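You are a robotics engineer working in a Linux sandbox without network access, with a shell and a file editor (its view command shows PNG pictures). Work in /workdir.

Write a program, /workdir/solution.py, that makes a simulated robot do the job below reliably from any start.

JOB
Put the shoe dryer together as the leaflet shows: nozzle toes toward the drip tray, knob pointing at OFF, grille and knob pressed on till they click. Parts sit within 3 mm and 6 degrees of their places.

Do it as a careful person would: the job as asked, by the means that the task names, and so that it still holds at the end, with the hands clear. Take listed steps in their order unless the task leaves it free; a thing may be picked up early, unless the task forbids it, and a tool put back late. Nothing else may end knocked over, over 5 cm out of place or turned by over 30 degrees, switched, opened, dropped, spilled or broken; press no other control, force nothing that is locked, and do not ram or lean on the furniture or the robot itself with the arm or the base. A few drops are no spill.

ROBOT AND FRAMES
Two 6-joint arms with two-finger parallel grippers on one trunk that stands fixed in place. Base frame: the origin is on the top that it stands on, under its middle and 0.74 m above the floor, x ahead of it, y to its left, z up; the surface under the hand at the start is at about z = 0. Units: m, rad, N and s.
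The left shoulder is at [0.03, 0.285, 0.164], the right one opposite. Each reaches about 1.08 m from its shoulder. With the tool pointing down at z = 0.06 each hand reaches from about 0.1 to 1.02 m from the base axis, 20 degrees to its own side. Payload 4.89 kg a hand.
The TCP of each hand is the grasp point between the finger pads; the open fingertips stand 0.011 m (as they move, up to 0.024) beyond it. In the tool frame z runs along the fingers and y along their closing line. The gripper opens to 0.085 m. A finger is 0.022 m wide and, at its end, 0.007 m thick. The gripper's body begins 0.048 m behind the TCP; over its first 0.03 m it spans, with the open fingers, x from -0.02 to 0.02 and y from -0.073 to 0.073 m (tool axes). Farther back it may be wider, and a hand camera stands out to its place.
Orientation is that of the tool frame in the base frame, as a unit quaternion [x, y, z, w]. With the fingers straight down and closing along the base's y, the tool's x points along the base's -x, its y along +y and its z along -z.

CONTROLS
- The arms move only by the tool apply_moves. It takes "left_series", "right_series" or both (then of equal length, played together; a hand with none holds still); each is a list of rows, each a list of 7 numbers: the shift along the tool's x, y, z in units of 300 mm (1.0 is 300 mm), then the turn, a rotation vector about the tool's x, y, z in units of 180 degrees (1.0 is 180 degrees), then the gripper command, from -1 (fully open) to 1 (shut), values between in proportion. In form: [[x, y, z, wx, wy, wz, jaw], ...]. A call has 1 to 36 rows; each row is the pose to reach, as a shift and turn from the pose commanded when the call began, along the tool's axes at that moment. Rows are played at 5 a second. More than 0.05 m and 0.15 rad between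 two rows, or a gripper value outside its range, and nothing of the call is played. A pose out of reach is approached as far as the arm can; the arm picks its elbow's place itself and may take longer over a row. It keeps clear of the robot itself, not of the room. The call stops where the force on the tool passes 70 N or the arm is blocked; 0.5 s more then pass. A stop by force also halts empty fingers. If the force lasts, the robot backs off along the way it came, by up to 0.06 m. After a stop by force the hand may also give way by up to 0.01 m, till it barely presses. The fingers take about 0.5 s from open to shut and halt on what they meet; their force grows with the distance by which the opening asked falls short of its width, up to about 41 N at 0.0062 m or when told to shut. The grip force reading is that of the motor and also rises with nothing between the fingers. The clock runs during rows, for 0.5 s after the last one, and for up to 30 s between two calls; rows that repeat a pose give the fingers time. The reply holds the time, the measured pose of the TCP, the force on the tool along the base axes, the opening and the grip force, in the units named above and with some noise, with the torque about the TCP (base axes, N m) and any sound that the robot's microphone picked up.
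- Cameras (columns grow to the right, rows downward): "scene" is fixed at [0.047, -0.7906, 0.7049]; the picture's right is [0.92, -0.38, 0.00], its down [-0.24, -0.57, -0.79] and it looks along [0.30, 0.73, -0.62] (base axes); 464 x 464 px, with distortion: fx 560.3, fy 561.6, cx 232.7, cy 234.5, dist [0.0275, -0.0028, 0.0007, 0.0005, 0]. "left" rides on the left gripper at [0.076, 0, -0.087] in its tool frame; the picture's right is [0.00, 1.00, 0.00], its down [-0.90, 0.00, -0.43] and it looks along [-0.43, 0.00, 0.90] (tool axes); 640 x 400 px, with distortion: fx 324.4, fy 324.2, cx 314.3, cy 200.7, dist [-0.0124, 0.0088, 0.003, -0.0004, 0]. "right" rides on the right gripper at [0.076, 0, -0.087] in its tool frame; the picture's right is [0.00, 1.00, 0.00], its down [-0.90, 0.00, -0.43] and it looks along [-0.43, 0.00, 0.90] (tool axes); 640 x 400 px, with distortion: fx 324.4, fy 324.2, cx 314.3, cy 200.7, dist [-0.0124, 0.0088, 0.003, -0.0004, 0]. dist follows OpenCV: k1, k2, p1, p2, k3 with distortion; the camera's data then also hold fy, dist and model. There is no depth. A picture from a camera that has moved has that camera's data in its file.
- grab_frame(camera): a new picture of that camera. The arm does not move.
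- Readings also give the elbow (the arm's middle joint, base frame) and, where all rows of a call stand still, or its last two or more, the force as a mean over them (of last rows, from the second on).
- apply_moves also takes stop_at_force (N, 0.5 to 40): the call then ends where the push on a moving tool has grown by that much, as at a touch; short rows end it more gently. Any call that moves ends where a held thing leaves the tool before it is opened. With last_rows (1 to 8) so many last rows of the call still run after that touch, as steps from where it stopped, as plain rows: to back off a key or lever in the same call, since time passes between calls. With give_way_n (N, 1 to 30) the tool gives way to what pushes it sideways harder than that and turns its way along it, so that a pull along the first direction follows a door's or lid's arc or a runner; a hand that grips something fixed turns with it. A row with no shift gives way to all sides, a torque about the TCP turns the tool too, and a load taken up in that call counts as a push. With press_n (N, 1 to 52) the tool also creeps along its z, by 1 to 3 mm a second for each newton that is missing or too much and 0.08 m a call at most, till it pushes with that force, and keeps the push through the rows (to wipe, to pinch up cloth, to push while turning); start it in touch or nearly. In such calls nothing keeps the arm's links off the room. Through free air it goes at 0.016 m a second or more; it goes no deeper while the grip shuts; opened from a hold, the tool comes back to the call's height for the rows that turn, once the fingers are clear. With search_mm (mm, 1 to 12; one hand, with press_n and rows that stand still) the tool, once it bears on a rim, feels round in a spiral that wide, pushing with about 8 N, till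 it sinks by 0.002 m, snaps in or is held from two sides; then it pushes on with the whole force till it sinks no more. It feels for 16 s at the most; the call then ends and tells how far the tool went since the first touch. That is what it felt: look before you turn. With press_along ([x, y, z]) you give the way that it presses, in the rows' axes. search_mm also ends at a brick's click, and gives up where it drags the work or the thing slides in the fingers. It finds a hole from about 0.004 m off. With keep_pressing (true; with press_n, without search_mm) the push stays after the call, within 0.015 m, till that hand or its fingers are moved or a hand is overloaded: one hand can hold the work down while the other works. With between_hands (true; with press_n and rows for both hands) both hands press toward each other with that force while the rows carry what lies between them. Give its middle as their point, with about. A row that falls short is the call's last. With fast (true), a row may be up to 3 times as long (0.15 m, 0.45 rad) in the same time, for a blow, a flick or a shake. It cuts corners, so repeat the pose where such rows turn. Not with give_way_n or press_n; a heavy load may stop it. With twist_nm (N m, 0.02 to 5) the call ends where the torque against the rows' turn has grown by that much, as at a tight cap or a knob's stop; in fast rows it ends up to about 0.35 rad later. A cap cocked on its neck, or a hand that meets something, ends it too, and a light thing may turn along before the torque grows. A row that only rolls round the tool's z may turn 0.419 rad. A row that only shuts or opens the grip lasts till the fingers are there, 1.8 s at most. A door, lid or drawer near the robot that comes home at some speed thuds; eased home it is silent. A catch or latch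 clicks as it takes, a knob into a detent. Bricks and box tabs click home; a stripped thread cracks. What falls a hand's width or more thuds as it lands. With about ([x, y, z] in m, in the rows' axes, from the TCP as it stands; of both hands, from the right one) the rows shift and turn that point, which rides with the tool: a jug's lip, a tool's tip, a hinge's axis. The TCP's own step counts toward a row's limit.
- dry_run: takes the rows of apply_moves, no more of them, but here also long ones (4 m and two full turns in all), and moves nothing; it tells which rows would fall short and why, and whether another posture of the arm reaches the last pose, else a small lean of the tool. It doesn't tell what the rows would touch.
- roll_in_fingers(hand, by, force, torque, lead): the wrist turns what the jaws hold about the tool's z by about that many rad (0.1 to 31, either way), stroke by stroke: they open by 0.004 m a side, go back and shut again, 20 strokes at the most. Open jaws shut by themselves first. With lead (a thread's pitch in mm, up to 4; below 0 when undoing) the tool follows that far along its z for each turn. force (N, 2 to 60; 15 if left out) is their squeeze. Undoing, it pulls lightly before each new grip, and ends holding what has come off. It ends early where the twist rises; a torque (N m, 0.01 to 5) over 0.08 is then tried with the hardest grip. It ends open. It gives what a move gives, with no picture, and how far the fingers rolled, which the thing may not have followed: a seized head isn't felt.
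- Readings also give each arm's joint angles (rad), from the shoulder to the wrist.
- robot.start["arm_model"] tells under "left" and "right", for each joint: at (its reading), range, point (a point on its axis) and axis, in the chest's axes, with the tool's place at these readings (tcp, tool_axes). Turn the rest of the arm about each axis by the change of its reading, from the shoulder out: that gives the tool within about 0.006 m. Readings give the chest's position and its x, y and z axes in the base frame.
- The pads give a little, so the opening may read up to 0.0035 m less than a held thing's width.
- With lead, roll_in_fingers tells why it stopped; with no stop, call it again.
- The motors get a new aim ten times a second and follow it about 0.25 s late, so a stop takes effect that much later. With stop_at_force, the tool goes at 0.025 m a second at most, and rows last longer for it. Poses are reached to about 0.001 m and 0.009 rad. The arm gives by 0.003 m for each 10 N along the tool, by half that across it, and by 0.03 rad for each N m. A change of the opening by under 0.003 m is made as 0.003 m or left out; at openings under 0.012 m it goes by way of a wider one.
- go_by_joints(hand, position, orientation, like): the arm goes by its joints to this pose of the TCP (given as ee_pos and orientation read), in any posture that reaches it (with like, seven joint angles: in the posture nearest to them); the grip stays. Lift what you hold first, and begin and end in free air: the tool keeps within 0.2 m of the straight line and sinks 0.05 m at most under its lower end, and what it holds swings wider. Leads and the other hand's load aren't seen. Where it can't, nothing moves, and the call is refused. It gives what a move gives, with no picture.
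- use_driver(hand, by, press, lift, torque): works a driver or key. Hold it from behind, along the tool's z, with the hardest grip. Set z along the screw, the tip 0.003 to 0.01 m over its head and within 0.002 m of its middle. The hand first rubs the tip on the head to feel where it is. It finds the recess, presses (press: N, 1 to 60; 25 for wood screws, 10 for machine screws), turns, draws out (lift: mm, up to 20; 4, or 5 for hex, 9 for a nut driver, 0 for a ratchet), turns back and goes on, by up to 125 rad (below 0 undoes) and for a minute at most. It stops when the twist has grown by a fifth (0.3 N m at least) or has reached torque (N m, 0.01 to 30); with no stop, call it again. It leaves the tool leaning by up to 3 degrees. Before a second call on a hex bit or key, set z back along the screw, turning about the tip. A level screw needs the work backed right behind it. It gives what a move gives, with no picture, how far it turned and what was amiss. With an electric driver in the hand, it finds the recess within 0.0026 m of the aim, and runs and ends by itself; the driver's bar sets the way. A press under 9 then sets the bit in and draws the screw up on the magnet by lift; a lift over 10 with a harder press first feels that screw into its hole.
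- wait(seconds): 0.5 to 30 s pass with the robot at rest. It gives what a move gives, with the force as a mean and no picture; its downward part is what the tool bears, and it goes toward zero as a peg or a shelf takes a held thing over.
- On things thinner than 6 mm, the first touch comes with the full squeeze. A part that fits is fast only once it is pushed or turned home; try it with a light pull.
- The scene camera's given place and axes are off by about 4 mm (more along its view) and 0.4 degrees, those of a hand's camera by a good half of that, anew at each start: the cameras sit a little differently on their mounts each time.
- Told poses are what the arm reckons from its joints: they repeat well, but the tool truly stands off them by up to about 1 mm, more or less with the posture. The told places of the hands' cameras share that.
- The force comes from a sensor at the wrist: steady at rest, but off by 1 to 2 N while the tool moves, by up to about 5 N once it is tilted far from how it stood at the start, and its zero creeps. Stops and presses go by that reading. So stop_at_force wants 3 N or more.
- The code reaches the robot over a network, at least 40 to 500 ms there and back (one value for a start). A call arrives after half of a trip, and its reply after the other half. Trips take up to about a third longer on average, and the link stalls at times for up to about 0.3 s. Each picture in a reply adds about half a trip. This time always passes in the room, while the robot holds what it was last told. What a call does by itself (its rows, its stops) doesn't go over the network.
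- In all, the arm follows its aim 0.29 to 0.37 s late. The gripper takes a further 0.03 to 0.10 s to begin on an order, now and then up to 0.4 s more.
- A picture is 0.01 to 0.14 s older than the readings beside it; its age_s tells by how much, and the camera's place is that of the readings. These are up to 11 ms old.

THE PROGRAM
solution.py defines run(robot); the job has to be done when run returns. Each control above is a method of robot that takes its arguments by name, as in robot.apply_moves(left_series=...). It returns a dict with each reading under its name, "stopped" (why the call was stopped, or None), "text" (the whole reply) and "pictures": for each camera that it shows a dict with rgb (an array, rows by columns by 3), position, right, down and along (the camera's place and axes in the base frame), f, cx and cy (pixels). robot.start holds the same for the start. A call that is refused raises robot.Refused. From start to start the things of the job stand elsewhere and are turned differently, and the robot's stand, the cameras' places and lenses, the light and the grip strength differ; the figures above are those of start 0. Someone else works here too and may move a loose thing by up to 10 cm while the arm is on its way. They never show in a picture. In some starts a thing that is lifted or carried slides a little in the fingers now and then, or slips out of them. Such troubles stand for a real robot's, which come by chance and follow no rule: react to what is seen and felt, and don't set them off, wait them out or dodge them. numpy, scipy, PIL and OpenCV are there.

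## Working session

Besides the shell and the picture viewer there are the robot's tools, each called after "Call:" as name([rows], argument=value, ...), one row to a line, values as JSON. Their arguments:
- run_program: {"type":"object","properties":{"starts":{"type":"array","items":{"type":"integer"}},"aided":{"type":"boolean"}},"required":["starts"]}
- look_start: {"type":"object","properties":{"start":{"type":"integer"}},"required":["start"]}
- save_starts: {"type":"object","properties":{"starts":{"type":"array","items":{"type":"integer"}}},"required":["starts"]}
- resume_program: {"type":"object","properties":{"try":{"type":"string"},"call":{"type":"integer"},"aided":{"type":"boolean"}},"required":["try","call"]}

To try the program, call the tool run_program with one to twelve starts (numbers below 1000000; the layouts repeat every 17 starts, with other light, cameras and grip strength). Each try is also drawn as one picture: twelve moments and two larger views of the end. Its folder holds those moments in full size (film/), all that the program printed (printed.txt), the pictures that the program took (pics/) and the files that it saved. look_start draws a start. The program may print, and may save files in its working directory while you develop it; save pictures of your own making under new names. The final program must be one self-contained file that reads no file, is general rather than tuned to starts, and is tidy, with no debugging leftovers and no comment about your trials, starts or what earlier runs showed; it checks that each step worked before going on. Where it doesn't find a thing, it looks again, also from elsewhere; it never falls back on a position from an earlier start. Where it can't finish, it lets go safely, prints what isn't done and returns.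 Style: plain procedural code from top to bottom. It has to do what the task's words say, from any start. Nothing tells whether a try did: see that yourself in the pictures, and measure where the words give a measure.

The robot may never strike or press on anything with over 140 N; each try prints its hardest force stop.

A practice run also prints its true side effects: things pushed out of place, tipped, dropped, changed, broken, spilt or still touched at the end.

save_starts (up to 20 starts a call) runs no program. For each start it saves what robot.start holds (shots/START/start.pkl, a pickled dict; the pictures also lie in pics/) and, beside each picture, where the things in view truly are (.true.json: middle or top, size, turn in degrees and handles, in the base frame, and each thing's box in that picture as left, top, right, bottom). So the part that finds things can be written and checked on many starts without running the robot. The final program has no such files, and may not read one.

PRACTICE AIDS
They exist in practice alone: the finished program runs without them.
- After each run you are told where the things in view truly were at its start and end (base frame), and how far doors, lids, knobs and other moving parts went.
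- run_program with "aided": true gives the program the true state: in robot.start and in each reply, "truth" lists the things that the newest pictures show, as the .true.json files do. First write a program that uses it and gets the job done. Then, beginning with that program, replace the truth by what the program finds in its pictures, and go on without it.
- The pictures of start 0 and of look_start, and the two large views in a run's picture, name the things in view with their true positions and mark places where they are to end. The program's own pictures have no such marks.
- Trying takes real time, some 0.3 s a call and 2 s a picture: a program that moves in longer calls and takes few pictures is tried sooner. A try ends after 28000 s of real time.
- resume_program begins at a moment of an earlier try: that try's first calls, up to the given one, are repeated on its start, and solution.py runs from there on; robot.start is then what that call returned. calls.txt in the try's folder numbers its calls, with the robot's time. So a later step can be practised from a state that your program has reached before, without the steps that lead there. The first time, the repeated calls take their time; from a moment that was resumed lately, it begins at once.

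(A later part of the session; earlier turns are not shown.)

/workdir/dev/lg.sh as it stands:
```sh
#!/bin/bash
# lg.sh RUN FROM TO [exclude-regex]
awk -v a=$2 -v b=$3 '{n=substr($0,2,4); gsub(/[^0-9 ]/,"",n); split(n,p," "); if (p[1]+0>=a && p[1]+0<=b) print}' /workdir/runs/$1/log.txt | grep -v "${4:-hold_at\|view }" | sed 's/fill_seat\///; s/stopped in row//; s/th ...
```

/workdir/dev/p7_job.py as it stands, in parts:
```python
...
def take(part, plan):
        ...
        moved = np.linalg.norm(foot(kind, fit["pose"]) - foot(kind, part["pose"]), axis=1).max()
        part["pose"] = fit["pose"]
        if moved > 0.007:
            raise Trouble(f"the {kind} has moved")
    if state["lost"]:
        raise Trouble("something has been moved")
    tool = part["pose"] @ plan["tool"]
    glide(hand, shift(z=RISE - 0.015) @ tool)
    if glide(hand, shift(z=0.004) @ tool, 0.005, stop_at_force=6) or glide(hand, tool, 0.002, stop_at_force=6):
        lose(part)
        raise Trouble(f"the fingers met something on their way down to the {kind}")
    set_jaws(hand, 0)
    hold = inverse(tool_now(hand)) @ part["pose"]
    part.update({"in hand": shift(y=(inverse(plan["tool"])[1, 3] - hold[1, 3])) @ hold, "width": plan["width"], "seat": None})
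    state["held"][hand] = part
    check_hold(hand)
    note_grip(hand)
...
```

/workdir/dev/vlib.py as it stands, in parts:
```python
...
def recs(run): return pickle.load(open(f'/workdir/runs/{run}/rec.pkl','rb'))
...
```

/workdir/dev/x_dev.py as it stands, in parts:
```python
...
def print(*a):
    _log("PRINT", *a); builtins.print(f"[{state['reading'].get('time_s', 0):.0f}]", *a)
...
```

```bash
cd /workdir; W=200 bash dev/lg.sh 018_start36 340 372; echo; W=200 bash dev/lg.sh 018_start43 180 207; echo; W=200 bash dev/lg.sh 018_start36 203 227
```

```text
[340 758.8] body [0.19,-0.1,-0.0] [0.0,0.0,-0.01] sup 0.88 seen 0.66 [334.2,-52.7,-0.0] yaw -91.1 tilt 0.0 TRUE [334.0,-53.0,0.0] yaw -91.0 tilt 0
[340 758.8] seated nozzle [119.9,0.1,210.0] yaw -0.1 tilt 0.0 sup 0.97 seen 1.00 [331.9,-172.6,210.0] yaw -91.3 tilt 0.0 TRUE [332.0,-172.0,210.0] yaw -92.0 tilt 0
[340 758.8] SEAT 10 nozzle
[340 758.8] take nozzle [343.5,-478.1,-0.0] yaw 83.7 tilt 0.0 right tilt 0 width 0.041 open 0.065 score 0.0327 goal [336.6,67.3,210.0] yaw -91.1 tilt 0.0
[341 761.4] r take/set_jaws 2 [321.2,-172.6,397.9] F [-0.01,-0.06,0.07] T [-0.01,0.0,-0.01] w 0.0653 
[342 764.8] r take/go/follow 11 [354.8,-480.0,193.1] F [0.4,-0.2,0.3] T [0.0,0.06,0.02] w 0.0653 
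[345 767.7] r take/glide 2 [354.2,-478.7,177.5] F [0.5,-0.1,0.2] T [0.01,0.09,0.01] w 0.0653 
[346 773.1] r take/glide 21 {'saf': 6} [354.3,-480.1,75.4] F [0.1,-0.3,0.3] T [0.03,0.02,0.03] w 0.0653 
[347 774.6] r take/glide 2 {'saf': 6} [353.5,-479.1,72.3] F [0.2,0.1,0.3] T [-0.03,0.03,0.02] w 0.0653 
[348 776.9] r take/set_jaws 2 [353.5,-479.1,72.6] F [0.24,0.12,0.42] T [-0.03,0.06,0.02] w 0.0413 
[349 776.9] grip [0.01,-0.05,-0.0] [-0.0,-0.0,0.0] sup 0.92 seen 0.43 [342.9,-477.5,0.0] yaw 83.5 tilt 0.0 TRUE [343.0,-478.0,0.0] yaw 84.0 tilt 0
[350 779.5] r take/glide 3 {'saf': 12} [353.3,-479.0,84.0] F [0.2,-0.1,-0.6] T [0.0,0.03,0.0] w 0.0413 
[351 781.9] r take/glide 6 [353.5,-478.4,192.7] F [0.0,-0.2,0.0] T [0.02,0.02,0.01] w 0.0413 
[352 788.0] r go/follow 25 [327.0,68.3,340.9] F [0.5,-0.2,-0.4] T [0.03,0.06,0.03] w 0.0413 
[354 788.0] held [0.0,0.0,6.75] [0.0,0.0,0.0] [337.8,67.6,261.6] yaw -91.4 tilt 0.1 TRUE [335.0,68.0,272.0] yaw -91.0 tilt 3
[354 788.0] body [0.49,0.51,-0.0] [0.0,-0.0,-0.0] sup 0.91 seen 0.51 [334.7,-52.2,-0.0] yaw -91.1 tilt 0.0 TRUE [334.0,-53.0,0.0] yaw -91.0 tilt 0
[354 788.0] seated tube [-120.0,-0.1,135.0] yaw 0.0 tilt 0.0 sup 0.35 seen 0.51 [337.0,67.8,135.0] yaw -91.1 tilt 0.0 TRUE [336.0,68.0,135.0] yaw -91.0 tilt 0
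[356 791.4] held [-2.35,0.0,-6.34] [-0.0,-2.5,-0.0] [334.5,67.2,250.9] yaw -90.9 tilt 2.4 TRUE [334.0,68.0,255.0] yaw -91.0 tilt 3
[356 791.4] body [0.04,-0.06,0.0] [-0.0,0.0,-0.02] sup 0.92 seen 0.52 [334.7,-52.3,-0.0] yaw -91.2 tilt 0.0 TRUE [334.0,-53.0,0.0] yaw -91.0 tilt 0
[356 791.4] seated tube [-120.0,-0.0,135.0] yaw 0.0 tilt 0.0 sup 0.36 seen 0.53 [337.1,67.7,135.0] yaw -91.1 tilt 0.0 TRUE [336.0,68.0,135.0] yaw -91.0 tilt 0
[359 798.5] r insert/feel_in/glide 13 {'saf': 3.5} [325.3,68.6,295.2] F [0.3,-0.1,-0.3] T [0.0,0.06,0.01] w 0.0413 STOP 8 
[360 800.6] r insert/feel_in/press 4 {'press_n': 6} [325.4,68.8,286.4] F [0.22,-0.24,-0.14] T [0.02,0.06,0.01] w 0.0413 
[361 802.4] r insert/feel_in/glide 3 {'saf': 3.5} [325.4,68.8,282.4] F [0.3,-0.2,-0.7] T [0.02,0.06,0.02] w 0.0413 STOP 3 
[362 804.3] r insert/feel_in/press 4 {'press_n': 6} [325.4,68.8,281.9] F [-1.03,-0.71,4.78] T [-0.06,0.07,0.01] w 0.0413 
[363 806.5] r let_go/set_jaws 2 [325.4,68.8,281.9] F [0.18,-0.21,0.43] T [0.04,0.0,0.02] w 0.0533 
[364 809.5] r let_go 9 [325.7,68.5,400.2] F [0.1,-0.2,-0.4] T [0.01,0.01,0.0] w 0.0533 
[365 809.5] body [-0.0,0.12,-0.0] [-0.0,-0.0,0.01] sup 0.78 seen 0.66 [334.7,-52.2,-0.0] yaw -91.1 tilt 0.0 TRUE [334.0,-53.0,0.0] yaw -91.0 tilt 0
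[365 809.5] seated nozzle [-119.9,0.0,210.0] yaw 0.0 tilt 0.0 sup 0.70 seen 1.00 [337.1,67.8,210.0] yaw -91.1 tilt 0.0 TRUE [333.0,68.0,211.0] yaw -91.0 tilt 5
[365 809.5] INSPECT
[366 812.0] l inspect/set_jaws 2 [593.2,286.3,437.3] F [-0.41,-0.52,-0.47] T [0.04,-0.06,0.04] w 0.0852 
[367 813.7] r inspect/set_jaws 2 [325.7,68.5,400.0] F [0.04,-0.16,-0.26] T [-0.01,0.01,0.0] w 0.0852 
[368 820.2] r look/go/follow 26 [609.3,-394.1,438.7] F [0.7,0.2,-0.2] T [-0.04,0.07,-0.04] w 0.0852 
[369 824.4] l look/go/follow 15 [205.6,-49.9,375.6] F [-0.1,0.0,-0.4] T [-0.02,0.0,0.0] w 0.0852 
[371 828.0] l look/go/follow 8 [249.3,-150.3,376.3] F [0.0,0.7,-0.9] T [-0.11,0.01,-0.03] w 0.0852 
[372 828.0] go left False [253.3,49.1,376.4] yaw 128.8 tilt 11.9 cpu 0.0
[372 828.0] go left False [263.2,61.4,373.8] yaw 156.3 tilt 19.5 cpu 0.0
[372 828.0] go left False [239.1,41.9,373.9] yaw 101.4 tilt 19.5 cpu 0.0

[180 386.6] body [-0.05,-0.19,-0.0] [-0.0,-0.0,0.01] sup 0.90 seen 0.52 [279.7,49.9,-0.0] yaw -91.8 tilt 0.0 TRUE [280.0,50.0,0.0] yaw -92.0 tilt 0
[180 386.6] seated grille [0.0,0.0,54.0] yaw 119.8 tilt 0.0 sup 0.95 seen 1.00 [279.7,49.9,54.0] yaw 28.1 tilt 0.0 TRUE [280.0,50.0,54.0] yaw -6.0 tilt 0
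[180 386.6] SEAT 4 tray
[180 386.6] take tray [185.3,376.5,-0.0] yaw 89.9 tilt 0.0 right tilt 0 width 0.003 open 0.027 score 0.0321 goal [189.7,52.7,14.0] yaw -91.8 tilt 0.0
[181 388.5] r take/set_jaws 2 [440.2,37.1,652.0] F [1.96,-1.61,0.99] T [0.13,0.16,0.32] w 0.0285 
[182 392.8] l take/go/follow 16 [284.5,82.0,702.3] F [0.5,1.7,-0.3] T [-0.17,-0.11,-0.2] w 0.0304 
[183 398.6] r take/go/follow 24 [206.7,327.0,157.8] F [1.2,-0.1,0.7] T [0.0,0.16,0.0] w 0.0285 
[186 400.8] r take/glide 2 [205.8,326.2,142.0] F [0.8,0.5,0.4] T [-0.08,0.12,0.01] w 0.0285 
[187 406.1] r take/glide 21 {'saf': 6} [206.6,325.9,41.9] F [1.1,0.4,0.2] T [-0.08,0.14,0.01] w 0.0285 
[188 407.6] r take/glide 3 {'saf': 6} [206.2,325.6,38.0] F [0.9,0.5,0.2] T [-0.09,0.13,0.0] w 0.0285 
[189 409.2] r take/set_jaws 2 [206.3,325.7,38.3] F [1.06,0.43,0.6] T [0.07,0.11,-0.03] w 0.0029 
[190 409.2] grip [0.02,0.09,-0.0] [0.0,0.0,0.04] sup 0.56 seen 0.34 [184.8,375.8,0.0] yaw 90.1 tilt 0.0 TRUE [185.0,375.0,0.0] yaw -90.0 tilt 0
[191 411.2] r take/glide 3 {'saf': 12} [206.1,325.5,49.4] F [1.6,0.0,-0.4] T [-0.03,0.21,-0.01] w 0.0029 
[192 413.4] r take/glide 6 [205.5,325.4,158.5] F [1.0,-0.6,-1.3] T [0.06,0.13,-0.01] w 0.0029 
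[193 419.5] r go/follow 25 [169.0,103.9,158.4] F [1.0,0.5,0.2] T [-0.05,0.15,-0.01] w 0.0029 
[195 419.5] held same [188.8,53.3,119.9] yaw -91.9 tilt 0.3 TRUE [189.0,55.0,119.0] yaw 88.0 tilt 0
[195 419.5] body [0.24,0.3,0.0] [0.0,-0.0,0.0] sup 0.80 seen 0.35 [279.9,50.2,-0.0] yaw -91.8 tilt 0.0 TRUE [280.0,50.0,0.0] yaw -92.0 tilt 0
[197 423.2] held same [189.7,52.6,38.8] yaw -91.7 tilt 0.2 TRUE [189.0,54.0,39.0] yaw 88.0 tilt 0
[197 423.2] body [-0.32,0.07,0.0] [0.0,0.0,0.01] sup 0.73 seen 0.10 [279.6,50.3,-0.0] yaw -91.7 tilt 0.0 TRUE [280.0,50.0,0.0] yaw -92.0 tilt 0
[200 428.2] r insert/feel_in/glide 8 {'saf': 3.5} [169.8,103.5,62.4] F [1.8,0.2,1.6] T [-0.16,0.28,0.01] w 0.0029 STOP 4 
[201 430.1] r insert/feel_in/press 4 {'press_n': 6} [170.0,103.6,62.1] F [1.19,-0.22,4.56] T [-0.27,0.23,-0.02] w 0.0029 
[202 430.1] held same [189.2,52.6,23.8] yaw -92.3 tilt 0.3 TRUE [189.0,54.0,23.0] yaw 88.0 tilt 0
[203 435.0] r insert/feel_in/press 4 {'press_n': 10,'search_mm': 4} [170.8,102.6,52.1] F [0.75,-2.48,5.94] T [0.08,0.22,0.01] w 0.0029 STOP 4 it sank and bears again,or is held from two sides; the com
[203 435.0] time_s: 435.0 left_ee_pos: [0.2845,0.0821,0.7023] left_orientation: [0.291,0.873,-0.125,0.37] left_ft_force: [0.6,1.7,-0.8] left_mean force: [0.69,1.56,-0.62] left_ft_torque: [-0.21,-0.14,
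[204 435.0] held same [190.4,52.3,13.0] yaw -92.0 tilt 0.9 TRUE [190.0,53.0,14.0] yaw 88.0 tilt 0
[205 437.3] r let_go/set_jaws 2 [170.9,102.6,52.1] F [1.13,0.17,0.28] T [-0.03,0.18,0.01] w 0.0147 
[206 440.1] r let_go 9 [170.6,102.2,171.9] F [1.0,0.1,0.1] T [-0.02,0.15,-0.02] w 0.0147 
[207 440.1] body [0.19,-0.07,0.0] [0.0,-0.0,0.01] sup 0.84 seen 0.37 [279.8,50.2,-0.0] yaw -91.7 tilt 0.0 TRUE [280.0,50.0,0.0] yaw -92.0 tilt 0
[207 440.1] seated tray [-0.1,-89.8,14.0] yaw -0.2 tilt 0.0 sup 0.99 seen 0.33 [190.0,53.0,14.0] yaw -92.0 tilt 0.0 TRUE [190.0,53.0,14.0] yaw 88.0 tilt 0
[207 440.1] SEAT 5 tube
[207 440.1] take tube [437.0,418.5,-0.0] yaw 144.9 tilt 0.0 left tilt 0 width 0.036 open 0.060 score 0.0352 goal [276.2,-69.7,60.0] yaw 88.3 tilt 0.0

[203 456.4] body [0.07,0.14,0.0] [0.0,0.0,-0.0] sup 0.97 seen 0.34 [334.3,-52.2,-0.0] yaw -91.1 tilt 0.0 TRUE [334.0,-53.0,0.0] yaw -91.0 tilt 0
[203 456.4] seated tray [-0.0,-89.8,14.0] yaw -179.7 tilt 0.0 sup 0.94 seen 0.35 [244.4,-50.4,14.0] yaw 89.1 tilt 0.0 TRUE [245.0,-50.0,14.0] yaw -91.0 tilt 0
[203 456.4] SEAT 5 tube
[203 456.4] take tube [544.2,305.7,0.0] yaw -0.0 tilt 0.0 left tilt 0 width 0.036 open 0.060 score 0.0345 goal [331.9,-172.2,60.0] yaw -91.1 tilt 0.0
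[204 459.2] l take/set_jaws 2 [595.7,286.4,436.8] F [-0.45,-0.33,-0.01] T [-0.01,-0.05,0.02] w 0.0605 
[205 463.6] r take/go/follow 16 [609.4,-395.8,439.2] F [0.8,0.1,-0.2] T [-0.03,0.09,-0.04] w 0.0149 
[206 467.5] l take/go/follow 14 [544.3,306.3,193.5] F [-0.4,-0.1,0.0] T [-0.03,-0.05,-0.01] w 0.0605 
[209 470.4] l take/glide 2 [544.0,305.0,178.8] F [0.3,0.6,-0.2] T [-0.12,0.04,0.0] w 0.0605 
[210 475.7] l take/glide 21 {'saf': 6} [544.0,306.6,77.3] F [0.5,-0.2,0.8] T [0.01,0.07,0.0] w 0.0605 
[211 477.2] l take/glide 2 {'saf': 6} [544.1,305.7,73.4] F [0.2,-0.5,0.1] T [0.02,0.05,0.0] w 0.0605 
[212 479.1] l take/set_jaws 2 [544.1,305.8,73.6] F [-0.04,0.05,0.07] T [-0.07,0.02,0.0] w 0.036 
[213 479.1] grip [-0.18,0.09,-0.0] [-0.01,0.0,0.02] sup 0.64 seen 0.53 [543.9,305.9,-0.0] yaw -0.3 tilt 0.0 TRUE [544.0,306.0,0.0] yaw 0.0 tilt 0
[214 481.6] l take/glide 3 {'saf': 12} [544.1,306.0,86.0] F [0.1,0.2,-1.2] T [-0.07,0.05,-0.02] w 0.036 
[215 483.9] l take/glide 6 [544.4,304.8,193.6] F [0.1,0.4,-1.2] T [-0.1,0.04,-0.02] w 0.036 
[216 489.3] l go/follow 21 [332.1,-172.7,191.8] F [0.4,0.2,-0.5] T [-0.06,0.08,0.0] w 0.036 
[218 489.3] held [0.0,0.0,5.5] [0.0,0.0,0.0] [332.2,-172.5,112.7] yaw -91.0 tilt 0.0 TRUE [333.0,-172.0,113.0] yaw -91.0 tilt 0
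[218 489.3] body [-0.65,-0.1,-0.0] [0.0,-0.0,-0.02] sup 0.98 seen 0.32 [333.6,-52.3,-0.0] yaw -91.2 tilt 0.0 TRUE [334.0,-53.0,0.0] yaw -91.0 tilt 0
[220 492.8] held same [331.5,-172.1,93.8] yaw -91.0 tilt 0.2 TRUE [332.0,-172.0,94.0] yaw -91.0 tilt 0
[220 492.8] body [0.16,0.02,0.0] [0.0,0.0,-0.01] sup 0.98 seen 0.28 [333.8,-52.3,-0.0] yaw -91.2 tilt 0.0 TRUE [334.0,-53.0,0.0] yaw -91.0 tilt 0
[223 500.8] l insert/feel_in/glide 12 {'saf': 3.5} [331.4,-171.8,138.8] F [-0.6,-0.1,1.0] T [0.02,-0.06,-0.01] w 0.036 STOP 12 
[224 502.8] l insert/feel_in/press 4 {'press_n': 6} [331.4,-172.0,138.7] F [-1.04,0.21,4.83] T [0.13,-0.01,0.0] w 0.036 
[225 504.9] l let_go/set_jaws 2 [331.4,-171.9,138.7] F [-0.53,-0.17,0.61] T [0.02,-0.05,0.01] w 0.048 
[226 508.0] l let_go 9 [331.1,-172.3,257.1] F [0.2,0.4,-0.8] T [-0.1,0.03,-0.02] w 0.048 
[227 508.0] body [0.02,0.11,0.0] [0.0,0.0,-0.03] sup 0.94 seen 0.49 [333.8,-52.2,-0.0] yaw -91.2 tilt 0.0 TRUE [334.0,-53.0,0.0] yaw -91.0 tilt 0
[227 508.0] seated tube [120.1,-0.0,60.0] yaw -0.0 tilt 0.0 sup 0.69 seen 1.00 [331.2,-172.2,60.0] yaw -91.2 tilt 0.0 TRUE [332.0,-172.0,60.0] yaw -91.0 tilt 0
[227 508.0] SEAT 6 tube
[227 508.0] take tube [365.7,326.7,-0.0] yaw 112.8 tilt 0.0 left tilt 0 width 0.052 open 0.076 score 0.0282 goal [336.3,67.8,60.0] yaw 88.8 tilt 0.0
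```

```bash
cd /workdir; for r in runs/018_*; do echo $r $(grep pecks $r/printed.txt); done; a=$(grep -n "SEAT 4" runs/018_start44/log.txt | head -1 | cut -c1-12); echo $a; awk '/SEAT 4/,/SEAT 5/' runs/018_start44/log.txt | grep -v "view \|hold_at\|take/" | sed 's/fill_seat\///; s/stopped in row//; s/the force on the tool changed by as.*//; s/(\(left\|right\) hand)://; s/stop_at_force/saf/; s/  */ /g; s/, /,/g' | cut -c1-190
```

```text
runs/018_start34 pecks {'filter': 1, 'wheel': 1, 'knob': 1, 'grille': 1, 'tray': 1, 'tube': 5, 'nozzle': 2} views 85 calls 359 real 1016 cpu 50
runs/018_start35 pecks {'filter': 1, 'wheel': 1, 'knob': 1, 'grille': 1, 'tray': 1, 'tube': 4, 'nozzle': 2} views 80 calls 336 real 892 cpu 35
runs/018_start36 pecks {'filter': 1, 'wheel': 1, 'knob': 1, 'grille': 1, 'tray': 1, 'tube': 4, 'nozzle': 3} views 84 calls 377 real 1084 cpu 28
runs/018_start37 pecks {'filter': 1, 'wheel': 1, 'knob': 1, 'grille': 1, 'tray': 3, 'tube': 4, 'nozzle': 5} views 114 calls 520 real 1269 cpu 42
runs/018_start38 pecks {'filter': 1, 'wheel': 1, 'knob': 1, 'grille': 1, 'tray': 3, 'tube': 5, 'nozzle': 2} views 119 calls 480 real 1224 cpu 66
runs/018_start41 pecks {'filter': 1, 'wheel': 1, 'knob': 1, 'grille': 1, 'tray': 2, 'tube': 4, 'nozzle': 2} views 83 calls 357 real 869 cpu 35
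runs/018_start43 pecks {'filter': 1, 'wheel': 1, 'knob': 1, 'grille': 1, 'tray': 101, 'tube': 5, 'nozzle': 2} views 86 calls 361 real 949 cpu 34
runs/018_start44 pecks {'filter': 1, 'wheel': 1, 'knob': 1, 'grille': 1, 'tray': 111, 'tube': 4, 'nozzle': 2} views 96 calls 378 real 863 cpu 32
runs/018_start45 pecks {'filter': 1, 'wheel': 1, 'knob': 1, 'grille': 1, 'tray': 2, 'tube': 4, 'nozzle': 3} views 111 calls 517 real 1413 cpu 50
runs/018_start46 pecks {'filter': 3, 'wheel': 1, 'knob': 1, 'grille': 1, 'tray': 1, 'tube': 4, 'nozzle': 2} views 82 calls 363 real 919 cpu 30
runs/018_start47 pecks {'filter': 2, 'wheel': 1, 'knob': 1, 'grille': 1, 'tray': 1, 'tube': 4, 'nozzle': 2} views 78 calls 321 real 766 cpu 36
runs/018_start48 pecks {'filter': 1, 'wheel': 1, 'knob': 1, 'grille': 1, 'tray': 1, 'tube': 4, 'nozzle': 2} views 80 calls 345 real 837 cpu 31
188:[141 24
[141 248.4] SEAT 4 tray
[141 248.4] take tray [130.8,267.3,0.0] yaw 1.3 tilt 0.0 right tilt 0 width 0.003 open 0.027 score 0.0284 goal [249.4,-42.2,14.0] yaw -92.8 tilt 0.0
[151 269.1] grip [-0.09,-0.05,0.0] [-0.0,-0.0,-0.05] sup 0.89 seen 0.31 [130.8,266.5,0.0] yaw 0.4 tilt 0.0 TRUE [131.0,266.0,0.0] yaw 1.0 tilt 0
[154 277.4] r go/follow 20 [225.2,-91.0,154.8] F [0.6,0.0,-0.5] T [-0.05,0.08,0.0] w 0.0027 
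[156 277.4] ! measure_held the tray can't be made out in the fingers
[156 277.4] ! fill_seat the tray can't be made out in the fingers
[156 277.4] PRINT the tray can't be made out in the fingers
[156 277.4] RECOVER
[157 279.4] r recover/rise_clear/glide 2 {'saf': 12} [225.3,-90.9,174.4] F [-0.2,0.3,0.1] T [-0.08,0.0,-0.01] w 0.0027 
[158 285.8] r set_down/go/follow 28 [506.7,-446.4,168.9] F [-0.1,0.2,0.3] T [-0.01,0.01,0.02] w 0.0027 
[160 286.9] r put_away/set_down/glide 2 [506.3,-447.3,154.0] F [0.1,0.2,-0.5] T [-0.01,0.04,0.01] w 0.0027 
[161 291.4] r put_away/set_down/glide 19 {'saf': 5} [506.2,-447.2,62.2] F [-0.8,0.2,3.5] T [-0.24,-0.44,0.01] w 0.0027 
[162 294.7] r put_away/set_down/glide 13 {'saf': 3} [506.1,-447.5,43.3] F [-1.4,0.8,3.1] T [-0.36,-0.55,0.0] w 0.0027 
[163 296.0] r set_down/let_go/set_jaws 2 [506.1,-447.4,41.7] F [-0.62,0.37,0.84] T [-0.07,-0.08,0.01] w 0.0149 
[164 298.4] r put_away/set_down/let_go 9 [506.1,-447.3,161.4] F [0.3,0.4,0.3] T [-0.06,0.04,-0.02] w 0.0149 
[164 298.4] SEAT 4 tray
[164 298.4] take tray [540.2,-491.1,0.0] yaw 150.0 tilt 0.0 right tilt 0 width 0.003 open 0.027 score 0.0351 goal [249.4,-42.2,14.0] yaw -92.8 tilt 0.0
[173 309.6] grip [0.03,0.07,0.0] [-0.0,-0.0,0.02] sup 0.95 seen 0.31 [539.1,-490.2,0.0] yaw 150.0 tilt 0.0 TRUE [539.0,-491.0,0.0] yaw 150.0 tilt 0
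[176 319.1] r go/follow 26 [226.0,-91.0,157.8] F [0.1,1.2,0.3] T [-0.18,0.05,0.01] w 0.0027 
[178 319.1] held [0.14,0.0,2.19] [0.0,0.5,0.0] [249.4,-41.8,118.9] yaw -92.9 tilt 0.4 TRUE [250.0,-42.0,120.0] yaw -93.0 tilt 0
[178 319.1] body [-0.36,0.03,-0.0] [-0.0,-0.0,0.0] sup 0.72 seen 0.27 [338.9,-46.6,-0.0] yaw -92.8 tilt 0.0 TRUE [339.0,-42.0,0.0] yaw -92.0 tilt 0
[180 321.8] held same [249.1,-42.5,38.6] yaw -92.9 tilt 0.3 TRUE [249.0,-42.0,39.0] yaw -93.0 tilt 1
[180 321.8] body [0.3,-0.01,0.0] [-0.0,0.0,0.01] sup 0.86 seen 0.07 [339.2,-46.6,-0.0] yaw -92.8 tilt 0.0 TRUE [339.0,-42.0,0.0] yaw -92.0 tilt 0
[183 325.8] r insert/feel_in/glide 8 {'saf': 3.5} [226.4,-90.8,61.6] F [0.2,1.0,0.6] T [-0.24,0.06,0.02] w 0.0027 STOP 5 
[184 327.3] r insert/feel_in/press 4 {'press_n': 6} [226.5,-90.7,61.2] F [-0.62,1.76,4.22] T [-0.51,0.09,0.01] w 0.0027 
[185 327.3] held same [250.0,-41.7,22.1] yaw -92.9 tilt 0.6 TRUE [250.0,-42.0,24.0] yaw -93.0 tilt 0
[186 329.1] r insert/feel_in/press 4 {'press_n': 6} [226.2,-90.7,60.7] F [-0.42,1.29,5.11] T [-0.59,-0.01,0.08] w 0.0027 
[187 329.1] held same [249.8,-41.8,21.5] yaw -92.9 tilt 0.8 TRUE [250.0,-41.0,23.0] yaw -93.0 tilt 0
[188 330.9] r insert/feel_in/press 4 {'press_n': 6} [226.1,-90.4,60.5] F [0.23,0.71,5.27] T [-0.69,0.0,0.08] w 0.0027 
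[189 330.9] held same [249.6,-41.6,21.2] yaw -92.8 tilt 1.0 TRUE [250.0,-41.0,22.0] yaw -93.0 tilt 1
[190 334.0] r insert/glide 10 {'saf': 10} [226.0,-90.7,87.3] F [-0.6,0.5,-1.1] T [-0.09,-0.05,-0.01] w 0.0027 
[191 334.0] held same [249.2,-41.4,48.4] yaw -92.9 tilt 0.2 TRUE [250.0,-41.0,50.0] yaw -93.0 tilt 0
[191 334.0] body [-0.04,0.01,0.0] [-0.0,0.0,0.0] sup 0.79 seen 0.08 [339.2,-46.6,-0.0] yaw -92.8 tilt 0.0 TRUE [339.0,-42.0,0.0] yaw -92.0 tilt 0
[193 335.4] held same [249.0,-42.0,39.3] yaw -92.9 tilt 0.2 TRUE [249.0,-42.0,40.0] yaw -93.0 tilt 0
[193 335.4] body [0.07,-0.0,0.0] [-0.0,0.0,0.01] sup 0.86 seen 0.07 [339.3,-46.6,-0.0] yaw -92.8 tilt 0.0 TRUE [339.0,-42.0,0.0] yaw -92.0 tilt 0
[196 339.6] r insert/feel_in/glide 8 {'saf': 3.5} [226.4,-91.8,60.5] F [-0.4,0.7,0.1] T [-0.13,-0.01,0.06] w 0.0027 STOP 5 
[197 341.2] r insert/feel_in/press 4 {'press_n': 6} [226.5,-91.7,60.0] F [-1.35,0.91,4.32] T [-0.55,0.02,0.05] w 0.0027 
[198 341.2] held same [249.8,-42.9,20.5] yaw -92.7 tilt 1.0 TRUE [250.0,-43.0,21.0] yaw -93.0 tilt 1
[199 343.0] r insert/feel_in/press 4 {'press_n': 6} [226.3,-91.6,59.9] F [0.32,-0.82,5.18] T [-0.55,-0.01,0.07] w 0.0027 
[200 343.0] held same [249.6,-42.9,20.4] yaw -92.7 tilt 1.1 TRUE [250.0,-42.0,20.0] yaw -93.0 tilt 1
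[201 344.8] r insert/feel_in/press 4 {'press_n': 6} [226.3,-92.0,60.0] F [0.12,1.87,5.62] T [-0.51,-0.01,0.04] w 0.0027 
[202 344.8] held same [249.6,-43.1,20.6] yaw -92.7 tilt 0.8 TRUE [250.0,-43.0,20.0] yaw -93.0 tilt 1
[203 346.6] r insert/feel_in/press 4 {'press_n': 6} [226.1,-91.9,59.7] F [0.46,-0.87,5.02] T [-0.51,-0.03,0.07] w 0.0027 
[204 346.6] held same [249.4,-43.2,20.1] yaw -92.7 tilt 1.1 TRUE [250.0,-43.0,19.0] yaw -93.0 tilt 1
[205 348.5] r insert/feel_in/press 4 {'press_n': 6} [226.2,-91.9,59.7] F [-1.1,0.54,5.55] T [-0.5,0.0,0.04] w 0.0027 
[206 348.5] held same [249.4,-43.1,20.2] yaw -92.7 tilt 0.9 TRUE [250.0,-43.0,19.0] yaw -93.0 tilt 1
[207 350.3] r insert/feel_in/press 4 {'press_n': 6} [225.8,-92.1,59.6] F [1.22,0.58,5.21] T [-0.5,-0.06,0.09] w 0.0027 
[208 350.3] held same [249.2,-43.3,20.2] yaw -92.7 tilt 1.0 TRUE [249.0,-43.0,19.0] yaw -93.0 tilt 1
[209 352.2] r insert/feel_in/press 4 {'press_n': 6} [225.9,-92.2,59.4] F [-0.51,0.59,5.71] T [-0.51,0.0,0.02] w 0.0027 
[210 352.2] held same [249.2,-43.5,19.8] yaw -92.9 tilt 0.9 TRUE [250.0,-43.0,19.0] yaw -93.0 tilt 1
[211 355.4] r insert/glide 11 {'saf': 10} [225.5,-92.7,87.5] F [0.0,0.0,-1.1] T [-0.03,0.01,-0.01] w 0.0027 
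[212 355.4] held same [248.9,-43.5,48.6] yaw -92.9 tilt 0.2 TRUE [249.0,-43.0,49.0] yaw -93.0 tilt 0
[212 355.4] body [0.04,0.01,0.0] [-0.0,0.0,0.01] sup 0.80 seen 0.08 [339.3,-46.6,-0.0] yaw -92.8 tilt 0.0 TRUE [339.0,-42.0,0.0] yaw -92.0 tilt 0
[214 356.9] held [0.14,0.0,0.19] [0.0,0.5,-0.0] [249.5,-42.5,39.0] yaw -92.9 tilt 0.7 TRUE [250.0,-42.0,40.0] yaw -93.0 tilt 0
[214 356.9] body [-0.17,0.01,0.0] [-0.0,-0.0,-0.0] sup 0.87 seen 0.07 [339.1,-46.6,-0.0] yaw -92.8 tilt 0.0 TRUE [339.0,-42.0,0.0] yaw -92.0 tilt 0
[217 360.9] r insert/feel_in/glide 8 {'saf': 3.5} [226.1,-91.8,61.1] F [0.1,0.6,1.4] T [-0.17,0.02,0.01] w 0.0027 STOP 5 
[218 362.4] r insert/feel_in/press 4 {'press_n': 6} [226.0,-91.8,60.6] F [-0.44,1.09,4.13] T [-0.51,0.03,-0.05] w 0.0027 
[219 362.4] held same [248.7,-42.4,21.5] yaw -92.4 tilt 0.6 TRUE [249.0,-42.0,22.0] yaw -92.0 tilt 0
[220 370.1] r insert/feel_in/press 4 {'press_n': 10,'search_mm': 4} [226.0,-88.8,50.6] F [0.12,0.42,7.15] T [-0.21,-0.01,0.0] w 0.0027 STOP 4 it sank and bears again,or is held from two side
[220 370.1] time_s: 370.1 left_ee_pos: [0.5749,0.1211,0.6517] left_orientation: [0.139,0.911,-0.06,0.384] left_ft_force: [0.4,0.8,-0.9] left_mean force: [0.42,0.89,-0.76] left_ft_torque: [-0
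[221 370.1] held [1.27,-0.0,-0.54] [0.0,4.0,-0.0] [249.2,-37.9,16.2] yaw -92.3 tilt 0.5 TRUE [250.0,-38.0,14.0] yaw -92.0 tilt 0
[222 371.8] r let_go/set_jaws 2 [226.0,-88.8,50.5] F [0.11,1.26,0.35] T [-0.21,0.01,0.03] w 0.0149 
[223 374.2] r let_go 9 [225.6,-89.1,170.2] F [0.2,1.0,0.3] T [-0.13,0.04,0.0] w 0.0149 
[224 374.2] body [-0.37,-0.05,-0.0] [0.0,-0.0,0.01] sup 0.85 seen 0.27 [338.8,-46.6,-0.0] yaw -92.8 tilt 0.0 TRUE [339.0,-42.0,0.0] yaw -92.0 tilt 0
[224 374.2] seated tray [0.0,-89.8,14.0] yaw 0.2 tilt 0.0 sup 0.71 seen 0.37 [249.1,-42.2,14.0] yaw -92.6 tilt 0.0 TRUE [250.0,-38.0,14.0] yaw -92.0 tilt 0
[224 374.2] SEAT 5 tube
```

```bash
cd /workdir; grep -n " body \|SEAT\|HEARD\|STOP" runs/018_start44/log.txt | cut -c1-220 | sed -n 1,34p
```

```text
39:[ 35   57.1]   calibrate left [-1.55, -1.23, 1.12] [0.07, -0.25, -0.02] body [339.6, -46.6, -0.0] yaw -92.8 tilt 0.0 agree 0.99 cpu 0.3
49:[ 44   79.5]   calibrate right [-1.88, 1.24, -1.54] [0.02, 0.01, 0.01] body [339.2, -46.7, -0.0] yaw -92.9 tilt 0.0 agree 0.99 cpu 0.3
50:[ 44   79.5]    thing body [339.2, -46.7, -0.0] yaw -92.9 tilt 0.0 worth 0.79 seat None
64:[ 44   79.5] SEAT 0 filter
80:[ 58  108.6]   body [-0.25, -0.02, -0.0] [-0.0, 0.0, -0.0] sup 0.98 seen 0.55 [338.9, -46.7, -0.0] yaw -92.9 tilt 0.0 TRUE [340.0, -47.0, 0.0] yaw -93.0 tilt 0
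84:[ 60  110.8]   body [-0.28, 0.25, -0.0] [-0.0, -0.0, -0.01] sup 0.99 seen 0.39 [338.7, -46.5, -0.0] yaw -92.9 tilt 0.0 TRUE [340.0, -47.0, 0.0] yaw -93.0 tilt 0
87:[ 63  118.6]      r insert/feel_in/glide 22 {'stop_at_force': 3.5} [342.8, 23.3, 88.3] F [-0.8, 0.4, 1.4] T [-0.09, -0.1, 0.01] w 0.014 STOP stopped in row 22 (right hand): the force on the tool changed by as much as 
92:[ 67  124.4]   body [0.16, 0.1, -0.0] [0.0, 0.0, 0.01] sup 1.00 seen 0.65 [338.8, -46.4, -0.0] yaw -92.9 tilt 0.0 TRUE [340.0, -47.0, 0.0] yaw -93.0 tilt 0
94:[ 67  124.4] SEAT 1 wheel
111:[ 82  149.6]   body [0.31, -0.09, -0.0] [0.0, -0.0, 0.02] sup 0.89 seen 0.45 [339.1, -46.5, -0.0] yaw -92.8 tilt 0.0 TRUE [340.0, -47.0, 0.0] yaw -93.0 tilt 0
115:[ 84  151.9]   body [0.37, 0.09, -0.0] [0.0, -0.0, 0.02] sup 0.84 seen 0.41 [339.5, -46.4, -0.0] yaw -92.8 tilt 0.0 TRUE [340.0, -47.0, 0.0] yaw -93.0 tilt 0
118:[ 87  159.7]      l insert/feel_in/glide 22 {'stop_at_force': 3.5} [339.2, -47.3, 62.9] F [0.0, 0.8, 0.2] T [-0.12, 0.0, 0.04] w 0.0156 STOP stopped in row 22 (left hand): the force on the tool changed by as much as 
123:[ 91  165.4]   body [-0.09, -0.14, -0.0] [0.0, -0.0, 0.01] sup 0.92 seen 0.59 [339.4, -46.5, -0.0] yaw -92.8 tilt 0.0 TRUE [340.0, -47.0, 0.0] yaw -93.0 tilt 0
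124:[ 91  165.4] SEAT 2 knob
141:[106  191.8]   body [-0.23, -0.12, -0.0] [0.0, -0.0, -0.02] sup 1.00 seen 0.51 [339.2, -46.6, -0.0] yaw -92.8 tilt 0.0 TRUE [340.0, -47.0, 0.0] yaw -93.0 tilt 0
145:[108  193.8]   body [-0.26, 0.1, -0.0] [0.0, -0.0, -0.02] sup 0.96 seen 0.38 [338.9, -46.5, -0.0] yaw -92.9 tilt 0.0 TRUE [340.0, -47.0, 0.0] yaw -93.0 tilt 0
148:[111  198.8]      r insert/feel_in/glide 9 {'stop_at_force': 3.5} [325.7, -115.8, 90.1] F [0.2, 0.5, 1.0] T [-0.07, 0.03, 0.02] w 0.0308 STOP stopped in row 9 (right hand): the force on the tool changed by as much as
150:[113  203.0]      r insert/feel_in/press 10 {'press_n': 26} [325.5, -116.0, 88.8] F [-5.66, -3.4, 23.66] T [-0.18, 0.17, 0.06] w 0.0308  HEARD snap
154:[116  207.6]   body [-0.03, -0.21, -0.0] [-0.0, -0.0, -0.02] sup 1.00 seen 0.66 [338.9, -46.8, -0.0] yaw -92.9 tilt 0.0 TRUE [340.0, -47.0, 0.0] yaw -93.0 tilt 0
156:[116  207.6] SEAT 3 grille
173:[131  233.2]   body [0.51, 0.25, -0.0] [0.0, -0.0, 0.02] sup 0.88 seen 0.41 [339.4, -46.5, -0.0] yaw -92.9 tilt 0.0 TRUE [340.0, -47.0, 0.0] yaw -93.0 tilt 0
177:[133  235.4]   body [0.22, -0.03, -0.0] [0.0, -0.0, 0.01] sup 0.83 seen 0.36 [339.6, -46.5, -0.0] yaw -92.8 tilt 0.0 TRUE [340.0, -47.0, 0.0] yaw -93.0 tilt 0
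180:[136  240.1]      l insert/feel_in/glide 7 {'stop_at_force': 3.5} [339.2, -46.6, 94.6] F [-0.1, 0.7, 0.7] T [-0.02, 0.03, 0.01] w 0.0172 STOP stopped in row 7 (left hand): the force on the tool changed by as much as 
182:[138  244.3]      l insert/feel_in/press 10 {'press_n': 26} [339.0, -46.2, 93.0] F [-4.8, 5.99, 23.62] T [0.07, 0.2, 0.0] w 0.0172  HEARD snap
186:[141  248.4]   body [-0.33, -0.08, -0.0] [0.0, -0.0, 0.0] sup 0.91 seen 0.50 [339.3, -46.6, -0.0] yaw -92.8 tilt 0.0 TRUE [340.0, -47.0, 0.0] yaw -93.0 tilt 0
188:[141  248.4] SEAT 4 tray
215:[164  298.4] SEAT 4 tray
231:[178  319.1]   body [-0.36, 0.03, -0.0] [-0.0, -0.0, 0.0] sup 0.72 seen 0.27 [338.9, -46.6, -0.0] yaw -92.8 tilt 0.0 TRUE [339.0, -42.0, 0.0] yaw -92.0 tilt 0
235:[180  321.8]   body [0.3, -0.01, 0.0] [-0.0, 0.0, 0.01] sup 0.86 seen 0.07 [339.2, -46.6, -0.0] yaw -92.8 tilt 0.0 TRUE [339.0, -42.0, 0.0] yaw -92.0 tilt 0
238:[183  325.8]      r insert/feel_in/glide 8 {'stop_at_force': 3.5} [226.4, -90.8, 61.6] F [0.2, 1.0, 0.6] T [-0.24, 0.06, 0.02] w 0.0027 STOP stopped in row 5 (right hand): the force on the tool changed by as much as 
251:[191  334.0]   body [-0.04, 0.01, 0.0] [-0.0, 0.0, 0.0] sup 0.79 seen 0.08 [339.2, -46.6, -0.0] yaw -92.8 tilt 0.0 TRUE [339.0, -42.0, 0.0] yaw -92.0 tilt 0
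255:[193  335.4]   body [0.07, -0.0, 0.0] [-0.0, 0.0, 0.01] sup 0.86 seen 0.07 [339.3, -46.6, -0.0] yaw -92.8 tilt 0.0 TRUE [339.0, -42.0, 0.0] yaw -92.0 tilt 0
258:[196  339.6]      r insert/feel_in/glide 8 {'stop_at_force': 3.5} [226.4, -91.8, 60.5] F [-0.4, 0.7, 0.1] T [-0.13, -0.01, 0.06] w 0.0027 STOP stopped in row 5 (right hand): the force on the tool changed by as much a
283:[212  355.4]   body [0.04, 0.01, 0.0] [-0.0, 0.0, 0.01] sup 0.80 seen 0.08 [339.3, -46.6, -0.0] yaw -92.8 tilt 0.0 TRUE [339.0, -42.0, 0.0] yaw -92.0 tilt 0
```

```bash
cd /workdir; export OMP_NUM_THREADS=1 OPENBLAS_NUM_THREADS=1; cat > dev/t2.py <<'E'
exec(open('/workdir/dev/vlib.py').read())
R=recs('018_start44')
for i,c in enumerate(R):
    if 138<c['call']<182:
        print(i,c['call'],c['tag'],[(t['name'][:9],t['centre'],t['yaw'],t['tilt'],t['foot_top_z']) for t in c['truth'] if t['name'] in('dryer body','drip tray')])
E
python3 dev/t2.py; W=200 bash dev/lg.sh 018_start44 141 160 xxx
```

```text
38 141 fill_seat [('dryer bod', [0.31, -0.045, 0.04], -93.0, 0, [0.0, 0.08]), ('drip tray', [0.131, 0.266, 0.011], 1.0, 0, [0.0, 0.022])]
39 146 fill_seat/take [('dryer bod', [0.31, -0.045, 0.04], -93.0, 0, [0.0, 0.08]), ('drip tray', [0.131, 0.266, 0.011], 1.0, 0, [0.0, 0.022])]
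40 151 fill_seat/take/note_grip [('dryer bod', [0.31, -0.045, 0.04], -93.0, 0, [0.0, 0.08]), ('drip tray', [0.131, 0.266, 0.011], 1.0, 0, [0.0, 0.022])]
41 156 fill_seat/insert/sight [('dryer bod', [0.309, -0.041, 0.04], -92.0, 0, [0.0, 0.08]), ('drip tray', [0.248, -0.046, 0.113], -93.0, 18, [0.064, 0.163])]
42 168 fill_seat/take [('dryer bod', [0.309, -0.041, 0.04], -92.0, 0, [0.0, 0.08]), ('drip tray', [0.539, -0.491, 0.011], 150.0, 0, [0.0, 0.022])]
43 173 fill_seat/take/note_grip [('dryer bod', [0.309, -0.041, 0.04], -92.0, 0, [0.0, 0.08]), ('drip tray', [0.539, -0.491, 0.011], 150.0, 0, [0.0, 0.022])]
44 178 fill_seat/insert/sight [('dryer bod', [0.309, -0.041, 0.04], -92.0, 0, [0.0, 0.08]), ('drip tray', [0.25, -0.042, 0.131], -93.0, 0, [0.12, 0.143])]
45 180 fill_seat/insert/sight [('dryer bod', [0.309, -0.041, 0.04], -92.0, 0, [0.0, 0.08]), ('drip tray', [0.249, -0.042, 0.052], -93.0, 1, [0.039, 0.064])]
[141 248.4] view 38 left fill_seat age 0.051
[141 248.4] body [-0.33,-0.08,-0.0] [0.0,-0.0,0.0] sup 0.91 seen 0.50 [339.3,-46.6,-0.0] yaw -92.8 tilt 0.0 TRUE [340.0,-47.0,0.0] yaw -93.0 tilt 0
[141 248.4] seated grille [-0.0,0.0,54.0] yaw 120.1 tilt 0.0 sup 0.97 seen 1.00 [339.3,-46.6,54.0] yaw 27.3 tilt 0.0 TRUE [340.0,-47.0,54.0] yaw 57.0 tilt 0
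[141 248.4] SEAT 4 tray
[141 248.4] take tray [130.8,267.3,0.0] yaw 1.3 tilt 0.0 right tilt 0 width 0.003 open 0.027 score 0.0284 goal [249.4,-42.2,14.0] yaw -92.8 tilt 0.0
[142 249.9] r take/set_jaws 2 [441.2,36.4,651.9] F [3.96,1.96,1.65] T [-0.28,0.48,0.1] w 0.0268 
[143 255.1] l take/go/follow 20 [574.9,121.0,651.7] F [0.5,0.6,-0.9] T [-0.12,-0.05,-0.08] w 0.03 
[144 260.4] r take/go/follow 23 [180.9,246.8,157.7] F [0.4,0.5,0.0] T [-0.07,0.08,0.01] w 0.0268 
[146 260.4] view 39 right take age 0.049
[147 261.7] r take/glide 2 [180.2,246.2,142.3] F [-0.5,0.4,0.5] T [-0.07,-0.06,0.01] w 0.0268 
[148 266.6] r take/glide 21 {'saf': 6} [180.8,246.4,41.9] F [-0.1,0.1,0.6] T [-0.03,-0.01,0.01] w 0.0268 
[149 267.9] r take/glide 3 {'saf': 6} [181.1,245.9,37.3] F [0.5,1.0,0.0] T [-0.13,0.07,0.02] w 0.0268 
[150 269.1] r take/set_jaws 2 [181.1,246.0,37.4] F [0.53,0.66,0.34] T [-0.1,0.07,0.05] w 0.0027 
[151 269.1] view 40 right take/note_grip age 0.025
[151 269.1] grip [-0.09,-0.05,0.0] [-0.0,-0.0,-0.05] sup 0.89 seen 0.31 [130.8,266.5,0.0] yaw 0.4 tilt 0.0 TRUE [131.0,266.0,0.0] yaw 1.0 tilt 0
[152 270.6] r take/glide 3 {'saf': 12} [181.1,245.6,49.2] F [-0.6,0.5,-0.7] T [-0.1,-0.09,-0.01] w 0.0027 
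[153 272.4] r take/glide 6 [181.2,245.5,158.0] F [-0.7,-0.2,-4.0] T [-0.18,-0.45,0.06] w 0.0032 
[154 277.4] r go/follow 20 [225.2,-91.0,154.8] F [0.6,0.0,-0.5] T [-0.05,0.08,0.0] w 0.0027 
[156 277.4] view 41 right insert/sight age 0.035
[156 277.4] ! measure_held the tray can't be made out in the fingers
[156 277.4] ! fill_seat the tray can't be made out in the fingers
[156 277.4] PRINT the tray can't be made out in the fingers
[156 277.4] RECOVER
[157 279.4] r recover/rise_clear/glide 2 {'saf': 12} [225.3,-90.9,174.4] F [-0.2,0.3,0.1] T [-0.08,0.0,-0.01] w 0.0027 
[158 285.8] r set_down/go/follow 28 [506.7,-446.4,168.9] F [-0.1,0.2,0.3] T [-0.01,0.01,0.02] w 0.0027 
[160 286.9] r put_away/set_down/glide 2 [506.3,-447.3,154.0] F [0.1,0.2,-0.5] T [-0.01,0.04,0.01] w 0.0027 
```

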